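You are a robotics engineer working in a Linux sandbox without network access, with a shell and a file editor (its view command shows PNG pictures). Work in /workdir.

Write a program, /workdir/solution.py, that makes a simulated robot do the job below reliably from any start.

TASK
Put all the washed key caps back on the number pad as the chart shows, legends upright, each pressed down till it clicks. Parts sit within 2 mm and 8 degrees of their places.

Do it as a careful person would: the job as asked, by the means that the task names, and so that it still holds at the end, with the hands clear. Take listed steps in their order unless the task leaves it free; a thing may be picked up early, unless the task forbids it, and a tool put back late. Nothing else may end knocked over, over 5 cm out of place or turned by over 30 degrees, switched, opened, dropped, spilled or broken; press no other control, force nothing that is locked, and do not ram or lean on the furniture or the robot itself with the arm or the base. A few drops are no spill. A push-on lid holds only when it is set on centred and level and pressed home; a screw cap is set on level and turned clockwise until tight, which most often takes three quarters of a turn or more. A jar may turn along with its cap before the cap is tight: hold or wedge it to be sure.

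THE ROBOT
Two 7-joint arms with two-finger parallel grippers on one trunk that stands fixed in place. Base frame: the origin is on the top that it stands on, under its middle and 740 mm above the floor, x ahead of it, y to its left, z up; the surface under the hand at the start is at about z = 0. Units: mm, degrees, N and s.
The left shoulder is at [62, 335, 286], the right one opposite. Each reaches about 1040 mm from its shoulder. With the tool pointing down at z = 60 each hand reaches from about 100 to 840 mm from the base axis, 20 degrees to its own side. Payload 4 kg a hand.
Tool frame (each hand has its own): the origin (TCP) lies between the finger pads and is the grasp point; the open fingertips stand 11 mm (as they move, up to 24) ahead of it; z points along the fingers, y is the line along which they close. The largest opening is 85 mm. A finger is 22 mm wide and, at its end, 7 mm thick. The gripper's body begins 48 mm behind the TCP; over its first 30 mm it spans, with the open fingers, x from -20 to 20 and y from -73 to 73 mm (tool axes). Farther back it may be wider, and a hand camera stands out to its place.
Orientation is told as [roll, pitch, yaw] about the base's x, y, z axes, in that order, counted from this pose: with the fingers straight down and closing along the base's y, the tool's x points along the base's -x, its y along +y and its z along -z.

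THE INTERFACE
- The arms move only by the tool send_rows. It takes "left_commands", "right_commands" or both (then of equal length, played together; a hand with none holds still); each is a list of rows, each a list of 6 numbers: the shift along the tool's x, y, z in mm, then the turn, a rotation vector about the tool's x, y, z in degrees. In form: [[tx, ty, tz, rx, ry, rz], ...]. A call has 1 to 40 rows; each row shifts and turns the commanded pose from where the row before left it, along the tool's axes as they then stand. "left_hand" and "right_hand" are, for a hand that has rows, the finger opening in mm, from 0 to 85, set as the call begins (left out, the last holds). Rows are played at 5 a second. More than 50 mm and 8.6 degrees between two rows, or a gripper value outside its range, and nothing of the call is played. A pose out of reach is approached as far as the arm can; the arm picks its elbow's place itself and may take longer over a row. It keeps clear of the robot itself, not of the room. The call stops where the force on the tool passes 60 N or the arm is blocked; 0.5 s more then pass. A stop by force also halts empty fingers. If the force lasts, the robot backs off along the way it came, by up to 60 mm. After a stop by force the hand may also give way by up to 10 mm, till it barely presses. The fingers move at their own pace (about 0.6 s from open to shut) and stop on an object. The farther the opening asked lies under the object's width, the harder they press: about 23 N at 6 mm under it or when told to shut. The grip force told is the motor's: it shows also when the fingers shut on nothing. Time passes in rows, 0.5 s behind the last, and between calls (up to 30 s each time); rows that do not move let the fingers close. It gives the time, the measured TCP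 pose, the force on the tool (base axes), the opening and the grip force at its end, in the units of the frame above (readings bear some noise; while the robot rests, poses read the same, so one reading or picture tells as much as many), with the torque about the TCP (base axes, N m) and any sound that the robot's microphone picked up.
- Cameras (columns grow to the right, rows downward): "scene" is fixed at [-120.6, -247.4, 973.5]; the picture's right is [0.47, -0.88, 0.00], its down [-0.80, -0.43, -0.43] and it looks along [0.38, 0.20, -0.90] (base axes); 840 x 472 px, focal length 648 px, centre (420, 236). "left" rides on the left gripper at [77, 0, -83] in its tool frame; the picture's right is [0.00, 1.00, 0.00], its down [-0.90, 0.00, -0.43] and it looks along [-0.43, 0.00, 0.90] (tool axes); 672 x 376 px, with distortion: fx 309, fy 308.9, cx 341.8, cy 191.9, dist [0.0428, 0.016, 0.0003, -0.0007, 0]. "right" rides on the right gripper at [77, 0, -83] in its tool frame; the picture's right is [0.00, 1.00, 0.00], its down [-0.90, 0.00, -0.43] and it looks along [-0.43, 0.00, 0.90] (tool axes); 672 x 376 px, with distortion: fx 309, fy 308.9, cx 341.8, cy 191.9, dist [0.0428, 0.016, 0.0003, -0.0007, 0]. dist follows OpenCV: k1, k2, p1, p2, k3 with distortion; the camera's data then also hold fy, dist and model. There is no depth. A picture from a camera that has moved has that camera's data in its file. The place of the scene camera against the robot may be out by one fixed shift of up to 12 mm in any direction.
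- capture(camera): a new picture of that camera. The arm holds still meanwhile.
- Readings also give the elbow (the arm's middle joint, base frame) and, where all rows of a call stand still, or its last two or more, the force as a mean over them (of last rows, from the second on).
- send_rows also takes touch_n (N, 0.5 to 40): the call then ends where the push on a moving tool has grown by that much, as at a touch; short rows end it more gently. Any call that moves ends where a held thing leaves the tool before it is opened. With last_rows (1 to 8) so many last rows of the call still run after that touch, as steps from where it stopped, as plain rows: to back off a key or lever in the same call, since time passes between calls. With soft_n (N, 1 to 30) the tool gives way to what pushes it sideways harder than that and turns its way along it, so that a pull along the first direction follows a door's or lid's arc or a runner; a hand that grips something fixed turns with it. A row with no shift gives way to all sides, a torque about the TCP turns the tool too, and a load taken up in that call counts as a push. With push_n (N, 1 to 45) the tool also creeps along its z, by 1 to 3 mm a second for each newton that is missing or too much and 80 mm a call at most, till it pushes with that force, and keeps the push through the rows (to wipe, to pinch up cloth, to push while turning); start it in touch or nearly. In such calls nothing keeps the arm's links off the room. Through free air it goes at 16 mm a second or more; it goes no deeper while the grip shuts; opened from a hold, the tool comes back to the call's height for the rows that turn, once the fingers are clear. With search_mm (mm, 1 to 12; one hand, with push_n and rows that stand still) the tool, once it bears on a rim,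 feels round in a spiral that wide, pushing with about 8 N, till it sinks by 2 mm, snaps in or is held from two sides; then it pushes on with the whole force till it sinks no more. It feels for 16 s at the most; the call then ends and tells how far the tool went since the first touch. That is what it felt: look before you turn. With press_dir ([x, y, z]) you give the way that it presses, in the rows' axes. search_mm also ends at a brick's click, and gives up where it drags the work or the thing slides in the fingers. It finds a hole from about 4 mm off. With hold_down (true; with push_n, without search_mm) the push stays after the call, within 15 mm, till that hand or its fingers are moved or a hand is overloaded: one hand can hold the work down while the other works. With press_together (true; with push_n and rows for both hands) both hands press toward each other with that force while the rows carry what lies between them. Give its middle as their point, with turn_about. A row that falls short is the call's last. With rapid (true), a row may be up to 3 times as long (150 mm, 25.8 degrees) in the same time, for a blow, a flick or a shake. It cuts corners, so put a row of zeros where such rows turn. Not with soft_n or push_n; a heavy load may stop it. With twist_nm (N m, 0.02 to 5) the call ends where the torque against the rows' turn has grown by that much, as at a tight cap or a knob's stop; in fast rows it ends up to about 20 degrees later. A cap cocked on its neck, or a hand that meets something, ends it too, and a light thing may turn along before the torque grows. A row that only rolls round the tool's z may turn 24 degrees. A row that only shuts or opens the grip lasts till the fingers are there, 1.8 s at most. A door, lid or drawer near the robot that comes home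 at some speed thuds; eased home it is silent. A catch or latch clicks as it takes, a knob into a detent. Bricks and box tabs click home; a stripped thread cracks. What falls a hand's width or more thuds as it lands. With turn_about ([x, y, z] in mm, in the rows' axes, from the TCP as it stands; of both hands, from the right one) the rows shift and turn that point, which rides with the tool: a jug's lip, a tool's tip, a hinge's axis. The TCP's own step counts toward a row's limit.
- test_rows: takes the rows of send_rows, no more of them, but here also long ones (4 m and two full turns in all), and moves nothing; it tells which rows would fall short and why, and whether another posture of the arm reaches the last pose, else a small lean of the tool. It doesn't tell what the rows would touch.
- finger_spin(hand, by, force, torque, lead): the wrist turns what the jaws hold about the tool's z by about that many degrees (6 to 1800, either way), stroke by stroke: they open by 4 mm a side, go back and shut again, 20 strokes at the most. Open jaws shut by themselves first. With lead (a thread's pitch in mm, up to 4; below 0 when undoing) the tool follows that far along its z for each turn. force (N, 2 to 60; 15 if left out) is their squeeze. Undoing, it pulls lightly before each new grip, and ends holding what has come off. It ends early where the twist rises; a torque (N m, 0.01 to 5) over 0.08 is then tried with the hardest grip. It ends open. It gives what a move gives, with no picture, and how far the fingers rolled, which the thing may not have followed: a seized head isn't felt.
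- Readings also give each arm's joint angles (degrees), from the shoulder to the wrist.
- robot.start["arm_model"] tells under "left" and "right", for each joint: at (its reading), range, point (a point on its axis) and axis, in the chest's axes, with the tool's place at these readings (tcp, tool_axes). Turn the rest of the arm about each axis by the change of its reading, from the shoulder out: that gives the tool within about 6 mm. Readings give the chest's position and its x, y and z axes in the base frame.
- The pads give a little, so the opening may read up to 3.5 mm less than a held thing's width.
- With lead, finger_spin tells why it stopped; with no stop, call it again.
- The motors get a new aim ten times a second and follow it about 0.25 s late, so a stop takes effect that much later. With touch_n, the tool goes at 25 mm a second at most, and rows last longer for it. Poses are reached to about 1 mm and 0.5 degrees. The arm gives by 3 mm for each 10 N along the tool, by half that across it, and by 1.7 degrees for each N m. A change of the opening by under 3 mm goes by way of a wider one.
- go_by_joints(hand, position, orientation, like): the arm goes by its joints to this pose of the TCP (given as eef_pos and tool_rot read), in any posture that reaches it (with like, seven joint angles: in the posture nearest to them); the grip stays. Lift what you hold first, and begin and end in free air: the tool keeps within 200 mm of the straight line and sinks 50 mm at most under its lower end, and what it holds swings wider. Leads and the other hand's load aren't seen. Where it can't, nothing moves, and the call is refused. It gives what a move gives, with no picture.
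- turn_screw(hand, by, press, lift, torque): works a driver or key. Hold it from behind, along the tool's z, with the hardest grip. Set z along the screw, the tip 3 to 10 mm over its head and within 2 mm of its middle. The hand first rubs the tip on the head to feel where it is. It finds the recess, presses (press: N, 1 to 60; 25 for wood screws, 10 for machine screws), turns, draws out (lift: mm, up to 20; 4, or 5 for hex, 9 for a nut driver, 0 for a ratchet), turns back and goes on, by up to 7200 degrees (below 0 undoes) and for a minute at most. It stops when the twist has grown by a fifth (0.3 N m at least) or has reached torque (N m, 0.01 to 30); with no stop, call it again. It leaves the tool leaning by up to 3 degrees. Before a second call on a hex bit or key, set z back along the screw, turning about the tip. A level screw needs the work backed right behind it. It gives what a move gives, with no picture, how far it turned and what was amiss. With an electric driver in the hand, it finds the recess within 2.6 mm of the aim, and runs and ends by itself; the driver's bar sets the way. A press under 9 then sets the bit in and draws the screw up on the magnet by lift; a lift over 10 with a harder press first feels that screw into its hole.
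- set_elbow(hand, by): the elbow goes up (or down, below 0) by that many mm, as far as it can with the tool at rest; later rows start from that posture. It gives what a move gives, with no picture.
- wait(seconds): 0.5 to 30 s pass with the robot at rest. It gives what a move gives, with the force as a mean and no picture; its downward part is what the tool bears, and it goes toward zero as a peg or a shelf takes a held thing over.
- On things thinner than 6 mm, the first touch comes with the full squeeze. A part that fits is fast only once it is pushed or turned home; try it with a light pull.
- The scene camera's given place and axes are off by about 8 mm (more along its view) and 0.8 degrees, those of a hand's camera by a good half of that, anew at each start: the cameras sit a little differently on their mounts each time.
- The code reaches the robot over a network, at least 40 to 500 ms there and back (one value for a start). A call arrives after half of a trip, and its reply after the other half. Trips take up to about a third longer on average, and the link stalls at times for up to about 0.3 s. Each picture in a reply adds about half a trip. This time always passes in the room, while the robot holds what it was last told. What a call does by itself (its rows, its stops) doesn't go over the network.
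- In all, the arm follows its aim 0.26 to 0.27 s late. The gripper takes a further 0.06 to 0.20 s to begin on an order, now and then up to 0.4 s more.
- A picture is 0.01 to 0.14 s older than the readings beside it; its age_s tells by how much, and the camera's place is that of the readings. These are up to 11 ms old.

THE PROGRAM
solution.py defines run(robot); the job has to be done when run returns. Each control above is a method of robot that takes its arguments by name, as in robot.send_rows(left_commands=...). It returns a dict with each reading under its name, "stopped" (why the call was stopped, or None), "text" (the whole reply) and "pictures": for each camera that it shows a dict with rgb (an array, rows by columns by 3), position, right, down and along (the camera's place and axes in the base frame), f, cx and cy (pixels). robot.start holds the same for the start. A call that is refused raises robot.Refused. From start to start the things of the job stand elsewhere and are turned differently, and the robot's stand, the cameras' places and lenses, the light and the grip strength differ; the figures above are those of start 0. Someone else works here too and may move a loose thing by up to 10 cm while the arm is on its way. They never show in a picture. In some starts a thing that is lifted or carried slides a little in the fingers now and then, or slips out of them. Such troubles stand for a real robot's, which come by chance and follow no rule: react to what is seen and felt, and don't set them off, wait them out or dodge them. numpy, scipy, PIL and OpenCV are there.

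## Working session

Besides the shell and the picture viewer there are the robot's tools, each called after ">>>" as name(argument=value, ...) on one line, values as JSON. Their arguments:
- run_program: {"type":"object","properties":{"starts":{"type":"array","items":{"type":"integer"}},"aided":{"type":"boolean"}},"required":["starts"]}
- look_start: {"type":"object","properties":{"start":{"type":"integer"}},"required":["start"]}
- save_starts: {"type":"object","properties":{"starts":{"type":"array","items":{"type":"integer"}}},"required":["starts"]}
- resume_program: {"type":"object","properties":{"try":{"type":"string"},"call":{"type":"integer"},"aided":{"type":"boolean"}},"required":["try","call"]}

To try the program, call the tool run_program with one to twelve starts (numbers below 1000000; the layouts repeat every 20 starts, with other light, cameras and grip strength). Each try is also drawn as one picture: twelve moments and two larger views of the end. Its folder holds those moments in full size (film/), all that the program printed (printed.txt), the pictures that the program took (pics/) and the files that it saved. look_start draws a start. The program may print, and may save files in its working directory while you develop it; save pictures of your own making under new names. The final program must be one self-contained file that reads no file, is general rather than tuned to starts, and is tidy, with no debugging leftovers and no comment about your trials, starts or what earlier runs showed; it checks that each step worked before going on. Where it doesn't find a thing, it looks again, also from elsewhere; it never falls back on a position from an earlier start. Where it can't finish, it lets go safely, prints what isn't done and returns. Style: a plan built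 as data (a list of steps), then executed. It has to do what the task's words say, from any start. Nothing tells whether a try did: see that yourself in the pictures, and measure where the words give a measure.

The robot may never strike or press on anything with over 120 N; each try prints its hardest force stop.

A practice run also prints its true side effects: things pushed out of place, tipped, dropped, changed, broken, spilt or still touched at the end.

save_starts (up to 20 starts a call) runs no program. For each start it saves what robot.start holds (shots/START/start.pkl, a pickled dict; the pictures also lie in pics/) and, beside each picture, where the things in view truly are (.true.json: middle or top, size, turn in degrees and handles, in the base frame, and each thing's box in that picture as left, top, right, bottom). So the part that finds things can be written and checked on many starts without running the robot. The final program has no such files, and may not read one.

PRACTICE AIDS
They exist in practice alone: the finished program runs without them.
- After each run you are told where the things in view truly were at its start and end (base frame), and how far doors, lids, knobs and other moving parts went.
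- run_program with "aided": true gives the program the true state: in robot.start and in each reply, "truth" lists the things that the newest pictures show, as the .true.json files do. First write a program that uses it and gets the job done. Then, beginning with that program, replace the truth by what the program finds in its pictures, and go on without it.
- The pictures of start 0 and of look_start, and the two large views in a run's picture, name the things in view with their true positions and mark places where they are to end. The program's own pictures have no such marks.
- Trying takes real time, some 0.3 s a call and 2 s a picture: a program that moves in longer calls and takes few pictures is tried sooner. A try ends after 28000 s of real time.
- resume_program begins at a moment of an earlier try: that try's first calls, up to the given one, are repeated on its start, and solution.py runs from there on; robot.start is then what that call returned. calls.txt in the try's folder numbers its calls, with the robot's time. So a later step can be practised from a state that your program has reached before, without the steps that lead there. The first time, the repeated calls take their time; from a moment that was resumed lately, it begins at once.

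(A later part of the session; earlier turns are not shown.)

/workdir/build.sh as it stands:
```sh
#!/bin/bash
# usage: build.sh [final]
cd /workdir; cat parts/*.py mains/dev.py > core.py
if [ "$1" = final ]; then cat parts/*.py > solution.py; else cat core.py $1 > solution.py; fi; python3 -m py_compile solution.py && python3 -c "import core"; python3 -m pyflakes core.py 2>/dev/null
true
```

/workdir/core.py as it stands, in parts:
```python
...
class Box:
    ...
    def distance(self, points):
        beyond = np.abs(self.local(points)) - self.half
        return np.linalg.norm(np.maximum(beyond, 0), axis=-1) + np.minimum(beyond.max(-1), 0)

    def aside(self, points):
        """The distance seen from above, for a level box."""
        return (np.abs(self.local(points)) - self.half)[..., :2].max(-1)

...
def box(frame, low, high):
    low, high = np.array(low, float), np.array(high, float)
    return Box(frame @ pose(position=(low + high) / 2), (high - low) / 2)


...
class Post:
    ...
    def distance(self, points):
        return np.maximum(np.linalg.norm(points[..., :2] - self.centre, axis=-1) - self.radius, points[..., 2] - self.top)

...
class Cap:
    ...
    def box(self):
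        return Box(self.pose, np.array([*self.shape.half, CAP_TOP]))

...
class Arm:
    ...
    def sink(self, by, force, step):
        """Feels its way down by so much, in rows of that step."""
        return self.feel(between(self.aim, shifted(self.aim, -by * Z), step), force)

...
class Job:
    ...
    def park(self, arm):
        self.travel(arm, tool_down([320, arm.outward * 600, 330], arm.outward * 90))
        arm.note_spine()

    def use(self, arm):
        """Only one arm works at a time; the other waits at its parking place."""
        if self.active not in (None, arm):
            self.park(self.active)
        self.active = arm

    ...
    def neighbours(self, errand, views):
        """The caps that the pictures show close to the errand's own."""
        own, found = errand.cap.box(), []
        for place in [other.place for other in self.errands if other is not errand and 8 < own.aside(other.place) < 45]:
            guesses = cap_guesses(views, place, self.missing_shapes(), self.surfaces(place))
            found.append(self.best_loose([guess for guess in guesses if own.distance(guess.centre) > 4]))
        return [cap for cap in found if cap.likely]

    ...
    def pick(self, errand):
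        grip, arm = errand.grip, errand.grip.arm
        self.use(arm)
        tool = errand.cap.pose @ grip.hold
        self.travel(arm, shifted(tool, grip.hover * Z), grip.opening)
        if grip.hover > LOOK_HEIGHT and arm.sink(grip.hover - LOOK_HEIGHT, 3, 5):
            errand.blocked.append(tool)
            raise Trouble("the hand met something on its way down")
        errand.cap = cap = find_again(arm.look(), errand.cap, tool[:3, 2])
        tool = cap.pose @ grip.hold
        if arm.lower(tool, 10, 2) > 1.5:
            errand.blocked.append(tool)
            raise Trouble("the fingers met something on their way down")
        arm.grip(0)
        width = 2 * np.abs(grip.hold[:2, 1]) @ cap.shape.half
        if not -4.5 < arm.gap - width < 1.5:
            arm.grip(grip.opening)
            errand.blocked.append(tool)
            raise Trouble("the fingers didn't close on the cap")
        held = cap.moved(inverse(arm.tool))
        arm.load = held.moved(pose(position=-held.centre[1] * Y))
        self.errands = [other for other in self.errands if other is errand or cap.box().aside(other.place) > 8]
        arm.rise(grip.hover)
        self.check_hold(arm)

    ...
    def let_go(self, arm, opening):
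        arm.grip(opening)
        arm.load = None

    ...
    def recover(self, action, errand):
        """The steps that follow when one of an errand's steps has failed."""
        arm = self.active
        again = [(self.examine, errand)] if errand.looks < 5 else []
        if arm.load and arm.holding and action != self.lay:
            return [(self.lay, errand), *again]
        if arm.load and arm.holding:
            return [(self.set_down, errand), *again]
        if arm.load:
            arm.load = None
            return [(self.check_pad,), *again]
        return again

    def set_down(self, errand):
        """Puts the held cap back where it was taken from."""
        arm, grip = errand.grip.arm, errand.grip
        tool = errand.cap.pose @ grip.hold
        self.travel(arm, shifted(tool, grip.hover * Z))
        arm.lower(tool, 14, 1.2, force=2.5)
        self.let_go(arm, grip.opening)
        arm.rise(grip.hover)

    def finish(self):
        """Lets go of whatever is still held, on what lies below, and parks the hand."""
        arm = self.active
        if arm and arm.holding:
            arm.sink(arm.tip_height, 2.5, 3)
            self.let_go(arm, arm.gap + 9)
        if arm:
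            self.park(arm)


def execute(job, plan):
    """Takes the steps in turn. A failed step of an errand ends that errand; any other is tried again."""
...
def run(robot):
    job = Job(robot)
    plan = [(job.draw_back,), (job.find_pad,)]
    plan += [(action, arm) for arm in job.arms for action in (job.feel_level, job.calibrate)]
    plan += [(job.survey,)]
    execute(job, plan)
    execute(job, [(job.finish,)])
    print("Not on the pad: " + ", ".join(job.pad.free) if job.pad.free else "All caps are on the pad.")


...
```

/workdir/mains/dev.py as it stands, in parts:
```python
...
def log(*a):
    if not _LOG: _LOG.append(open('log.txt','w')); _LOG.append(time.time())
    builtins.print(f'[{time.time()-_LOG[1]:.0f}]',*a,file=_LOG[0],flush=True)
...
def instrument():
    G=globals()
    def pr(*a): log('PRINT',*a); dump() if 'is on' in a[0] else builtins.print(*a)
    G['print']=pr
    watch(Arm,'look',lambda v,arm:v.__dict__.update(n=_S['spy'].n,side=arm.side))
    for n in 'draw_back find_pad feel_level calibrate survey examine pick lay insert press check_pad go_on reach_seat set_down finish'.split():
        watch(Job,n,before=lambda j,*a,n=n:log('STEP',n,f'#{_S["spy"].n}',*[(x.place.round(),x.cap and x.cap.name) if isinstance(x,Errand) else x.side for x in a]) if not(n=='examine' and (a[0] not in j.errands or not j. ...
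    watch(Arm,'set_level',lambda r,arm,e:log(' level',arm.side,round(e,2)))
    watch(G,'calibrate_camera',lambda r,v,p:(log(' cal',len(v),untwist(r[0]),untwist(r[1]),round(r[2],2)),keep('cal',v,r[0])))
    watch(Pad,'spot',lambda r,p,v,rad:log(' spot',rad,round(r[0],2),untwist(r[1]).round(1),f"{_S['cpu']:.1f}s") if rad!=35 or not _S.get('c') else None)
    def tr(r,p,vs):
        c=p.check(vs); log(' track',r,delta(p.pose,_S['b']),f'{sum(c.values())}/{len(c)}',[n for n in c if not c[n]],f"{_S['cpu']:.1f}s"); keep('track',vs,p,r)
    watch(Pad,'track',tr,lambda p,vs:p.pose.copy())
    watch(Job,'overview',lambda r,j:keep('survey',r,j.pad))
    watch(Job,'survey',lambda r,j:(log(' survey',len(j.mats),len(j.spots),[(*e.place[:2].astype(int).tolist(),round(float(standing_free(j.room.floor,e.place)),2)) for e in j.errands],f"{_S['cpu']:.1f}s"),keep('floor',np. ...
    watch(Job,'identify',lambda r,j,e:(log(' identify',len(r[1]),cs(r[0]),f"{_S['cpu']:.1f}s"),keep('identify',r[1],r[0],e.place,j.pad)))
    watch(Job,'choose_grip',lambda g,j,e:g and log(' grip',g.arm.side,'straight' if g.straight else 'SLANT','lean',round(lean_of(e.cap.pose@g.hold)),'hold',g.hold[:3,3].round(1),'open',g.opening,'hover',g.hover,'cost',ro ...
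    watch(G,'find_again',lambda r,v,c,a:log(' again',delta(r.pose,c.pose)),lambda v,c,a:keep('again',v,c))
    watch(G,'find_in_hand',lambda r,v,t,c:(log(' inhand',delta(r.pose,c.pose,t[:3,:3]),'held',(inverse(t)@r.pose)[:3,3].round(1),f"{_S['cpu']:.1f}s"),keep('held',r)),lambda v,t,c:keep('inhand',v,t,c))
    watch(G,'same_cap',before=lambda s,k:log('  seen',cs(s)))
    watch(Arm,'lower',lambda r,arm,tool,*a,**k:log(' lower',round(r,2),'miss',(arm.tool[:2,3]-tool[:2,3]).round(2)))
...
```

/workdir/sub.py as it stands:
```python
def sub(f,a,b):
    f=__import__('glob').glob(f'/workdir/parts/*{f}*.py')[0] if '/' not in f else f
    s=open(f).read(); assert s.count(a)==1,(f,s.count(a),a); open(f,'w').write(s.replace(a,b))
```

```bash
cd /workdir && grep -m1 ' survey 2' runs/013_start50/log.txt; grep -E 'STEP examine|identify' runs/013_start50/log.txt | cut -c1-150 | sed -n 18,50p;  grep -m1 ' survey 2' runs/013_start48/log.txt; grep -m1 ' survey 2' runs/013_start59/log.txt
```

```text
[273]  survey 2 21 [(340, 220, 1.0), (238, 214, 1.0), (496, 170, 1.0), (194, 162, 1.0), (142, 150, 1.0), (154, 150, 1.0), (148, 124, 1.0), (406, 102, 0.96), (182, 32, 1.0), (268, 0, 1.0), (400, -8, 1.0), (122, -50, 1.0), (162, -56, 1.0), (108, -74, 1.0), (212, -106, 1.0), (412, -178, 1.0), (170, -216, 1.0), (86, -226, 1.0), (400, -300, 1.0), (318, -328, 1.0), (386, -346, 1.0), (294, -464, 1.0)] 24.4s
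[644]  identify 2 9 square [181.4  30.3   9. ] tilt 0.0 m 0.96 sh 0.79 sc 27.8 1.4s
[674] STEP examine #243 (array([268.,   0.,  13.]), None)
[701]  identify 4 None square [268.8  -3.2   8.8] tilt 96.8 m 0.35 sh 0.65 sc 14.2 4.8s
[727] STEP examine #263 (array([276.,  72.,  22.]), None)
[745]  identify 3 2 square [274.9  70.9  21.8] tilt 96.8 m 0.96 sh 0.80 sc 23.3 3.2s
[781] STEP examine #280 (array([317., 116.,  20.]), '2')
[792]  identify 2 2 square [317.  116.2  21.2] tilt 52.7 m 0.95 sh 0.79 sc 27.8 1.4s
[821] STEP examine #295 (array([318.,  71.,  22.]), '2')
[832]  identify 2 2 square [318.4  70.7  22. ] tilt 0.0 m 0.94 sh 0.90 sc 33.8 1.7s
[860] STEP examine #316 (array([400.,  -8.,  13.]), None)
[873]  identify 2 Del square [396.9 -10.2   9. ] tilt 0.0 m 0.94 sh 0.88 sc 28.3 1.2s
[906] STEP examine #338 (array([122., -50.,  13.]), None)
[918]  identify 2 Enter tall [110.1 -57.5   9. ] tilt 0.0 m 0.95 sh 0.88 sc 48.0 1.2s
[950] STEP examine #360 (array([162., -56.,  13.]), None)
[960]  identify 2 4 square [160.3 -59.1   9. ] tilt 0.0 m 0.95 sh 0.80 sc 30.0 1.3s
[995] STEP examine #381 (array([ 412., -178.,   13.]), None)
[1007]  identify 2 + square [ 410.5 -174.8    9. ] tilt 0.0 m 0.95 sh 0.62 sc 22.1 1.0s
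[1044] STEP examine #402 (array([ 170., -216.,   13.]), None)
[1056]  identify 2 5 square [ 167.  -213.1    9. ] tilt 0.0 m 0.96 sh 0.67 sc 20.7 1.3s
[1095] STEP examine #425 (array([  86., -226.,   13.]), None)
[1115]  identify 2 / square [  91.1 -227.     9. ] tilt 0.0 m 0.96 sh 0.77 sc 29.0 1.9s
[1157] STEP examine #442 (array([ 270., -198.,   22.]), '/')
[1167]  identify 2 / square [ 269.8 -198.3   22. ] tilt 0.0 m 0.97 sh 0.91 sc 35.1 1.4s
[1199] STEP examine #462 (array([ 400., -300.,   13.]), None)
[1219]  identify 2 3 square [ 403.6 -297.4    9. ] tilt 0.0 m 0.94 sh 0.81 sc 29.8 1.3s
[1262] STEP examine #484 (array([ 318., -328.,   13.]), None)
[1271]  identify 2 1 square [ 313.9 -330.3    9. ] tilt 0.0 m 0.95 sh 0.77 sc 27.5 1.4s
[1307] STEP examine #504 (array([ 386., -346.,   13.]), None)
[1319]  identify 2 7 square [ 387.5 -346.9    9. ] tilt 0.0 m 0.92 sh 0.81 sc 29.3 1.1s
[1358] STEP examine #526 (array([ 294., -464.,   13.]), None)
[1373]  identify 2 None wide [ 300.  -466.2    8.8] tilt 96.8 m 0.00 sh 0.33 sc 1.8 1.6s
[1495] STEP examine #570 (array([498., 170.,  13.]), None)
[1518]  identify 2 6 square [492.9 172.    9. ] tilt 0.0 m 0.89 sh 0.83 sc 27.3 1.8s
[227]  survey 2 22 [(296, 110, 1.0), (138, 78, 1.0), (66, 76, 1.0), (76, 72, 1.0), (346, 40, 1.0), (62, -52, 0.88), (348, -102, 1.0), (122, -108, 1.0), (92, -164, 1.0), (354, -174, 1.0), (134, -182, 1.0), (362, -222, 1.0), (374, -290, 1.0), (362, -356, 1.0), (186, -420, 1.0), (146, -424, 1.0), (294, -426, 1.0), (114, -428, 1.0), (282, -498, 1.0)] 22.8s
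[285]  survey 2 23 [(308, 118, 1.0), (354, 110, 1.0), (162, 100, 1.0), (410, 90, 1.0), (186, 6, 1.0), (390, -38, 1.0), (212, -144, 1.0), (402, -146, 1.0), (102, -194, 1.0), (130, -198, 1.0), (416, -200, 1.0), (178, -200, 1.0), (298, -226, 1.0), (150, -258, 1.0), (386, -284, 1.0), (152, -288, 1.0), (410, -302, 1.0), (124, -412, 1.0), (274, -454, 1.0), (320, -456, 1.0)] 24.7s
```

```bash
cd /workdir && cat > e3.py <<'E'
from sub import sub
sub('80_job','8 < own.aside(other.place) < 45','8 < own.distance(other.place) < 45')
sub('80_job','cap.box().aside(other.place) > 8]','cap.box().distance(other.place) > 8]')
sub('80_job','''        if arm.load and arm.holding and action != self.lay:
            return [(self.lay, errand), *again]
        if arm.load and arm.holding:
            return [(self.set_down, errand), *again]
''','''        if arm.load and arm.holding:
            way_out = {self.lay: (self.put_back, errand), self.put_back: (self.set_down,)}.get(action, (self.lay, errand))
            return [way_out, *again]
''')
sub('80_job','def set_down(self, errand):','def put_back(self, errand):')
sub('80_job','''    def finish(self):
        """Lets go of whatever is still held, on what lies below, and parks the hand."""
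        arm = self.active
        if arm and arm.holding:
            arm.sink(arm.tip_height, 2.5, 3)
            self.let_go(arm, arm.gap + 9)
        if arm:
            self.park(arm)
''','''    def set_down(self):
        """Lets go of whatever is still held, on what lies below."""
        for arm in self.arms:
            if arm.holding:
                arm.sink(arm.tip_height, 2.5, 3)
                self.let_go(arm, arm.gap + 9)

    def withdraw(self):
        """Takes the working hand away from the pad."""
        self.use(None)
''')
sub('80_job','execute(job, [(job.finish,)])','execute(job, [(job.set_down,), (job.withdraw,)])')
sub('mains/dev.py','reach_seat set_down finish','reach_seat set_down put_back withdraw')
E
python e3.py; ./build.sh; cat > ev.sh <<'E'
#!/bin/bash
for r in "$@"; do echo; echo == $r; grep -E 'PRINT|REFUSED|identify|grip |survey |cal |Traceback|Error|STEP (go_on|set_down|put_back|reach_seat)' $r/log.txt | cut -c1-150 | awk '/is on\./{printf "%s%s ", $1,$3; next} /identify/{ if ($4!="None") next; if ($(NF-5)<0.5) {printf "x"; next}} /straight/{next} /SLANT/{printf "(slant %s) ",$6; next} / cal /{next} /go_on/{next} {print}' ; done
E
chmod +x ev.sh
```

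```text
(no output)
```

>>> run_program(starts=[43,44,47,53,56,55])

```text
start 43: the program ran to its end; ended at 1917 s after 733 calls; force stops 0; side effects: none; picture: runs/017_start43/film.png
truly, at the start (base frame, mm): lock key cap middle [107.0, -41.0, 9.0], turned -153.0 degrees; slash key cap middle [143.0, -241.0, 9.0], turned 126.0 degrees; star key cap middle [431.0, -347.0, 9.0], turned -50.0 degrees; back key cap middle [179.0, -34.0, 9.0], turned -133.0 degrees; seven key cap middle [115.0, -191.0, 9.0], turned 116.0 degrees; eight key cap middle [397.0, 63.0, 9.0], turned 118.0 degrees; nine key cap middle [390.0, -275.0, 9.0], turned 114.0 degrees; minus key cap middle [139.0, -117.0, 9.0], turned 136.0 degrees; four key cap middle [345.0, 221.0, 9.0], turned -171.0 degrees; five key cap middle [225.0, -350.0, 9.0], turned -54.0 degrees; six key cap middle [299.0, 195.0, 9.0], turned 113.0 degrees; plus key cap middle [399.0, -219.0, 9.0], turned 97.0 degrees; one key cap middle [285.0, -349.0, 9.0], turned -130.0 degrees; two key cap middle [147.0, 21.0, 9.0], turned -4.0 degrees; three key cap middle [407.0, -164.0, 9.0], turned -126.0 degrees; enter key cap middle [396.0, -65.0, 9.0], turned 173.0 degrees
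truly, at the end (base frame, mm): lock key cap middle [339.0, -31.0, 17.0], turned -90.0 degrees; slash key cap middle [339.0, -50.0, 17.0], turned -89.0 degrees; star key cap middle [339.0, -70.0, 17.0], turned -90.0 degrees; back key cap middle [339.0, -89.0, 17.0], turned -90.0 degrees; seven key cap middle [320.0, -31.0, 17.0], turned -89.0 degrees; eight key cap middle [320.0, -50.0, 17.0], turned -90.0 degrees; nine key cap middle [320.0, -70.0, 17.0], turned -91.0 degrees; minus key cap middle [320.0, -89.0, 17.0], turned -90.0 degrees; four key cap middle [301.0, -31.0, 17.0], turned -90.0 degrees; five key cap middle [301.0, -51.0, 17.0], turned -90.0 degrees; six key cap middle [301.0, -70.0, 17.0], turned -90.0 degrees; plus key cap middle [301.0, -89.0, 17.0], turned -89.0 degrees; one key cap middle [282.0, -31.0, 17.0], turned -90.0 degrees; two key cap middle [282.0, -51.0, 17.0], turned -90.0 degrees; three key cap middle [282.0, -70.0, 17.0], turned -90.0 degrees; enter key cap middle [272.0, -89.0, 17.0], turned -90.0 degrees
Trouble in the step insert: the left arm stopped on its way (stopped (left hand): the held thing left the tool; the commanded pose is now the measured one).
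Trouble in the step pick: the right arm stopped on its way (stopped in row 2 (right hand): the held thing left the tool; the commanded pose is now the measured one).
All caps are on the pad.

start 44: the program ran to its end; ended at 1551 s after 559 calls; force stops 0; side effects: none; picture: runs/017_start44/film.png
truly, at the start (base frame, mm): lock key cap middle [418.0, 80.0, 9.0], turned -168.0 degrees; slash key cap middle [451.0, -391.0, 9.0], turned -100.0 degrees; star key cap middle [396.0, -185.0, 9.0], turned -30.0 degrees; back key cap middle [155.0, 56.0, 9.0], turned 59.0 degrees; seven key cap middle [148.0, -120.0, 9.0], turned 69.0 degrees; eight key cap middle [414.0, 43.0, 9.0], turned 74.0 degrees; nine key cap middle [255.0, -377.0, 9.0], turned 148.0 degrees; minus key cap middle [72.0, -72.0, 9.0], turned -100.0 degrees; four key cap middle [168.0, -170.0, 9.0], turned 89.0 degrees; five key cap middle [219.0, -61.0, 9.0], turned -158.0 degrees; six key cap middle [294.0, -29.0, 14.0], turned -167.0 degrees; plus key cap middle [131.0, -294.0, 9.0], turned -177.0 degrees; one key cap middle [240.0, -169.0, 9.0], turned -179.0 degrees; two key cap middle [190.0, -134.0, 9.0], turned 78.0 degrees; three key cap middle [386.0, -382.0, 9.0], turned 18.0 degrees; enter key cap middle [109.0, -182.0, 9.0], turned -144.0 degrees
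truly, at the end (base frame, mm): lock key cap middle [339.0, -80.0, 17.0], turned -90.0 degrees; slash key cap middle [339.0, -99.0, 17.0], turned -90.0 degrees; star key cap middle [339.0, -118.0, 17.0], turned -91.0 degrees; back key cap middle [339.0, -137.0, 17.0], turned -90.0 degrees; seven key cap middle [320.0, -80.0, 17.0], turned -90.0 degrees; eight key cap middle [320.0, -99.0, 17.0], turned -90.0 degrees; nine key cap middle [320.0, -118.0, 17.0], turned -90.0 degrees; minus key cap middle [320.0, -137.0, 17.0], turned -90.0 degrees; four key cap middle [301.0, -80.0, 17.0], turned -90.0 degrees; five key cap middle [301.0, -99.0, 17.0], turned -89.0 degrees; six key cap middle [301.0, -118.0, 17.0], turned -89.0 degrees; plus key cap middle [301.0, -137.0, 17.0], turned -91.0 degrees; one key cap middle [282.0, -80.0, 17.0], turned -90.0 degrees; two key cap middle [282.0, -99.0, 17.0], turned -90.0 degrees; three key cap middle [282.0, -118.0, 17.0], turned -90.0 degrees; enter key cap middle [272.0, -137.0, 17.0], turned -90.0 degrees
All caps are on the pad.

start 47: the program ran to its end; ended at 6619 s after 2120 calls; force stops 0; side effects: none; picture: runs/017_start47/film.png
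truly, at the start (base frame, mm): lock key cap middle [167.0, 103.0, 9.0], turned -32.0 degrees; slash key cap middle [128.0, -212.0, 9.0], turned 60.0 degrees; star key cap middle [95.0, -108.0, 9.0], turned -100.0 degrees; back key cap middle [397.0, 119.0, 9.0], turned 153.0 degrees; seven key cap middle [138.0, 31.0, 9.0], turned 99.0 degrees; eight key cap middle [157.0, 148.0, 9.0], turned 106.0 degrees; nine key cap middle [403.0, -69.0, 9.0], turned -179.0 degrees; minus key cap middle [175.0, 59.0, 9.0], turned -87.0 degrees; four key cap middle [90.0, -45.0, 9.0], turned 121.0 degrees; five key cap middle [237.0, -84.0, 9.0], turned 119.0 degrees; six key cap middle [163.0, -26.0, 9.0], turned -70.0 degrees; plus key cap middle [406.0, -184.0, 9.0], turned 12.0 degrees; one key cap middle [355.0, -330.0, 9.0], turned 126.0 degrees; two key cap middle [406.0, 1.0, 9.0], turned 113.0 degrees; three key cap middle [186.0, -253.0, 9.0], turned 161.0 degrees; enter key cap middle [385.0, -236.0, 9.0], turned -125.0 degrees
truly, at the end (base frame, mm): lock key cap middle [336.0, 18.0, 17.0], turned -90.0 degrees; slash key cap middle [336.0, -1.0, 17.0], turned -86.0 degrees; star key cap middle [336.0, -20.0, 17.0], turned -89.0 degrees; back key cap middle [337.0, -39.0, 17.0], turned -89.0 degrees; seven key cap middle [68.0, -25.0, 9.0], turned 25.0 degrees; eight key cap middle [317.0, -1.0, 17.0], turned -89.0 degrees; nine key cap middle [317.0, -20.0, 17.0], turned -89.0 degrees; minus key cap middle [318.0, -39.0, 17.0], turned -89.0 degrees; four key cap middle [298.0, 18.0, 17.0], turned -90.0 degrees; five key cap middle [298.0, -1.0, 17.0], turned -89.0 degrees; six key cap middle [298.0, -21.0, 17.0], turned -89.0 degrees; plus key cap middle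 [298.0, -40.0, 17.0], turned -89.0 degrees; one key cap middle [279.0, 17.0, 17.0], turned -89.0 degrees; two key cap middle [279.0, -2.0, 17.0], turned -89.0 degrees; three key cap middle [279.0, -21.0, 17.0], turned -89.0 degrees; enter key cap middle [270.0, -40.0, 17.0], turned -90.0 degrees
Trouble in the step insert: the right arm stopped on its way (stopped (right hand): the held thing left the tool; the commanded pose is now the measured one).
Trouble in the step insert: the right arm stopped on its way (stopped (right hand): the held thing left the tool; the commanded pose is now the measured one).
Trouble in the step pick: the fingers didn't close on the cap.
The seat of Num Lock doesn't look right.
The seat of 7 doesn't look right.
The seat of 6 doesn't look right.
There is no room yet to grip the cap at hand.
There is no room yet to grip the cap at hand.
There is no room yet to grip the cap at hand.
There is no room yet to grip the cap at hand.
There is no room yet to grip the cap at hand.
There is no room yet to grip the cap at hand.
There is no room yet to grip the cap at hand.
Trouble in the step examine: no camera gets a view.
Trouble in the step examine: no camera gets a view.
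Trouble in the step examine: no camera gets a view.
Trouble in the step examine: no camera gets a view.
Trouble in the step examine: no camera gets a view.
There is no room yet to grip the cap at hand.
Trouble in the step examine: no camera gets a view.
Not on the pad: 7

start 53: the program ran to its end; ended at 2935 s after 1062 calls; force stops 0; side effects: none; picture: runs/017_start53/film.png
truly, at the start (base frame, mm): lock key cap middle [99.0, 104.0, 9.0], turned -2.0 degrees; slash key cap middle [212.0, -82.0, 9.0], turned -113.0 degrees; star key cap middle [321.0, -333.0, 9.0], turned 25.0 degrees; back key cap middle [199.0, 205.0, 9.0], turned -15.0 degrees; seven key cap middle [395.0, -61.0, 9.0], turned -22.0 degrees; eight key cap middle [110.0, 170.0, 9.0], turned 62.0 degrees; nine key cap middle [163.0, -154.0, 9.0], turned -30.0 degrees; minus key cap middle [157.0, 20.0, 9.0], turned -171.0 degrees; four key cap middle [155.0, -24.0, 9.0], turned -49.0 degrees; five key cap middle [329.0, -82.0, 9.0], turned 21.0 degrees; six key cap middle [142.0, 228.0, 9.0], turned -23.0 degrees; plus key cap middle [400.0, -11.0, 9.0], turned -2.0 degrees; one key cap middle [347.0, -274.0, 9.0], turned 140.0 degrees; two key cap middle [394.0, 157.0, 9.0], turned 126.0 degrees; three key cap middle [110.0, 14.0, 9.0], turned 100.0 degrees; enter key cap middle [82.0, -125.0, 9.0], turned -30.0 degrees
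truly, at the end (base frame, mm): lock key cap middle [338.0, 21.0, 17.0], turned -90.0 degrees; slash key cap middle [338.0, 2.0, 17.0], turned -90.0 degrees; star key cap middle [338.0, -17.0, 17.0], turned -91.0 degrees; back key cap middle [338.0, -36.0, 17.0], turned -91.0 degrees; seven key cap middle [319.0, 21.0, 17.0], turned -90.0 degrees; eight key cap middle [319.0, 2.0, 17.0], turned -90.0 degrees; nine key cap middle [319.0, -17.0, 17.0], turned -90.0 degrees; minus key cap middle [319.0, -36.0, 17.0], turned -90.0 degrees; four key cap middle [300.0, 21.0, 17.0], turned -90.0 degrees; five key cap middle [300.0, 2.0, 17.0], turned -90.0 degrees; six key cap middle [300.0, -17.0, 17.0], turned -90.0 degrees; plus key cap middle [300.0, -36.0, 17.0], turned -90.0 degrees; one key cap middle [281.0, 21.0, 17.0], turned -90.0 degrees; two key cap middle [281.0, 2.0, 17.0], turned -90.0 degrees; three key cap middle [281.0, -17.0, 17.0], turned -90.0 degrees; enter key cap middle [272.0, -36.0, 17.0], turned -90.0 degrees
Trouble in the step pick: the right arm stopped on its way (stopped in row 2 (right hand): the held thing left the tool; the commanded pose is now the measured one).
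Trouble in the step insert: the right arm stopped on its way (stopped (right hand): the held thing left the tool; the commanded pose is now the measured one).
Trying another view: the right arm stopped on its way (stopped (right hand): the held thing left the tool; the commanded pose is now the measured one).
Trouble in the step insert: the cap slipped out of the fingers.
Trouble in the step lay: there is no place to lay the cap.
Trouble in the step insert: the right arm stopped on its way (stopped (right hand): the held thing left the tool; the commanded pose is now the measured one).
The seat of 5 doesn't look right.
There is no room yet to grip the cap at hand.
Trouble in the step lay: there is no place to lay the cap.
All caps are on the pad.

start 56: the program ran to its end; ended at 1322 s after 518 calls; force stops 0; side effects: none; picture: runs/017_start56/film.png
truly, at the start (base frame, mm): lock key cap middle [396.0, 21.0, 9.0], turned 163.0 degrees; slash key cap middle [271.0, -288.0, 9.0], turned 62.0 degrees; star key cap middle [383.0, -308.0, 9.0], turned -80.0 degrees; back key cap middle [307.0, 270.0, 9.0], turned -154.0 degrees; seven key cap middle [429.0, -155.0, 9.0], turned -5.0 degrees; eight key cap middle [187.0, -44.0, 9.0], turned -38.0 degrees; nine key cap middle [415.0, -64.0, 9.0], turned 24.0 degrees; minus key cap middle [450.0, 179.0, 9.0], turned 165.0 degrees; four key cap middle [183.0, 200.0, 9.0], turned -20.0 degrees; five key cap middle [377.0, -349.0, 9.0], turned 6.0 degrees; six key cap middle [170.0, 260.0, 9.0], turned 27.0 degrees; plus key cap middle [113.0, 14.0, 9.0], turned 23.0 degrees; one key cap middle [200.0, -87.0, 9.0], turned -3.0 degrees; two key cap middle [417.0, 100.0, 9.0], turned -99.0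 degrees; three key cap middle [135.0, -66.0, 9.0], turned 13.0 degrees; enter key cap middle [217.0, -178.0, 10.0], turned -104.0 degrees
truly, at the end (base frame, mm): lock key cap middle [337.0, 16.0, 17.0], turned -90.0 degrees; slash key cap middle [337.0, -4.0, 17.0], turned -90.0 degrees; star key cap middle [337.0, -23.0, 17.0], turned -90.0 degrees; back key cap middle [337.0, -42.0, 17.0], turned -90.0 degrees; seven key cap middle [318.0, 16.0, 17.0], turned -90.0 degrees; eight key cap middle [318.0, -3.0, 17.0], turned -90.0 degrees; nine key cap middle [318.0, -23.0, 17.0], turned -90.0 degrees; minus key cap middle [318.0, -42.0, 17.0], turned -90.0 degrees; four key cap middle [299.0, 16.0, 17.0], turned -90.0 degrees; five key cap middle [299.0, -3.0, 17.0], turned -90.0 degrees; six key cap middle [299.0, -22.0, 17.0], turned -90.0 degrees; plus key cap middle [299.0, -42.0, 17.0], turned -90.0 degrees; one key cap middle [280.0, 16.0, 17.0], turned -90.0 degrees; two key cap middle [280.0, -3.0, 17.0], turned -90.0 degrees; three key cap middle [280.0, -22.0, 17.0], turned -90.0 degrees; enter key cap middle [270.0, -41.0, 17.0], turned -89.0 degrees
All caps are on the pad.

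start 55: the program ran to its end; ended at 1407 s after 536 calls; force stops 0; side effects: none; picture: runs/017_start55/film.png
truly, at the start (base frame, mm): lock key cap middle [219.0, -59.0, 9.0], turned 63.0 degrees; slash key cap middle [393.0, -171.0, 9.0], turned 98.0 degrees; back key cap middle [145.0, 6.0, 9.0], turned -46.0 degrees; seven key cap middle [318.0, -67.0, 9.0], turned 50.0 degrees; eight key cap middle [175.0, 171.0, 9.0], turned 42.0 degrees; nine key cap middle [394.0, -209.0, 9.0], turned -170.0 degrees; minus key cap middle [223.0, 259.0, 9.0], turned 159.0 degrees; five key cap middle [440.0, -285.0, 9.0], turned 77.0 degrees; six key cap middle [389.0, 37.0, 9.0], turned -18.0 degrees; plus key cap middle [181.0, -169.0, 9.0], turned -32.0 degrees; one key cap middle [323.0, -293.0, 9.0], turned 165.0 degrees; two key cap middle [104.0, 122.0, 9.0], turned 52.0 degrees; three key cap middle [124.0, -157.0, 9.0], turned 150.0 degrees; enter key cap middle [123.0, -218.0, 9.0], turned 140.0 degrees; zero key cap middle [109.0, 197.0, 9.0], turned -33.0 degrees; point key cap middle [388.0, -71.0, 9.0], turned -47.0 degrees
truly, at the end (base frame, mm): lock key cap middle [340.0, 20.0, 17.0], turned -92.0 degrees; slash key cap middle [339.0, 1.0, 17.0], turned -92.0 degrees; star key cap middle [339.0, -18.0, 17.0], turned -91.0 degrees; back key cap middle [339.0, -37.0, 17.0], turned -91.0 degrees; seven key cap middle [321.0, 20.0, 17.0], turned -91.0 degrees; eight key cap middle [320.0, 1.0, 17.0], turned -91.0 degrees; nine key cap middle [320.0, -18.0, 17.0], turned -92.0 degrees; minus key cap middle [320.0, -37.0, 17.0], turned -92.0 degrees; four key cap middle [302.0, 21.0, 17.0], turned -91.0 degrees; five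 key cap middle [301.0, 2.0, 17.0], turned -91.0 degrees; six key cap middle [301.0, -17.0, 17.0], turned -92.0 degrees; plus key cap middle [301.0, -37.0, 17.0], turned -91.0 degrees; one key cap middle [283.0, 21.0, 17.0], turned -92.0 degrees; two key cap middle [282.0, 2.0, 17.0], turned -91.0 degrees; three key cap middle [282.0, -17.0, 17.0], turned -91.0 degrees; enter key cap middle [272.0, -36.0, 17.0], turned -91.0 degrees
All caps are on the pad.
```

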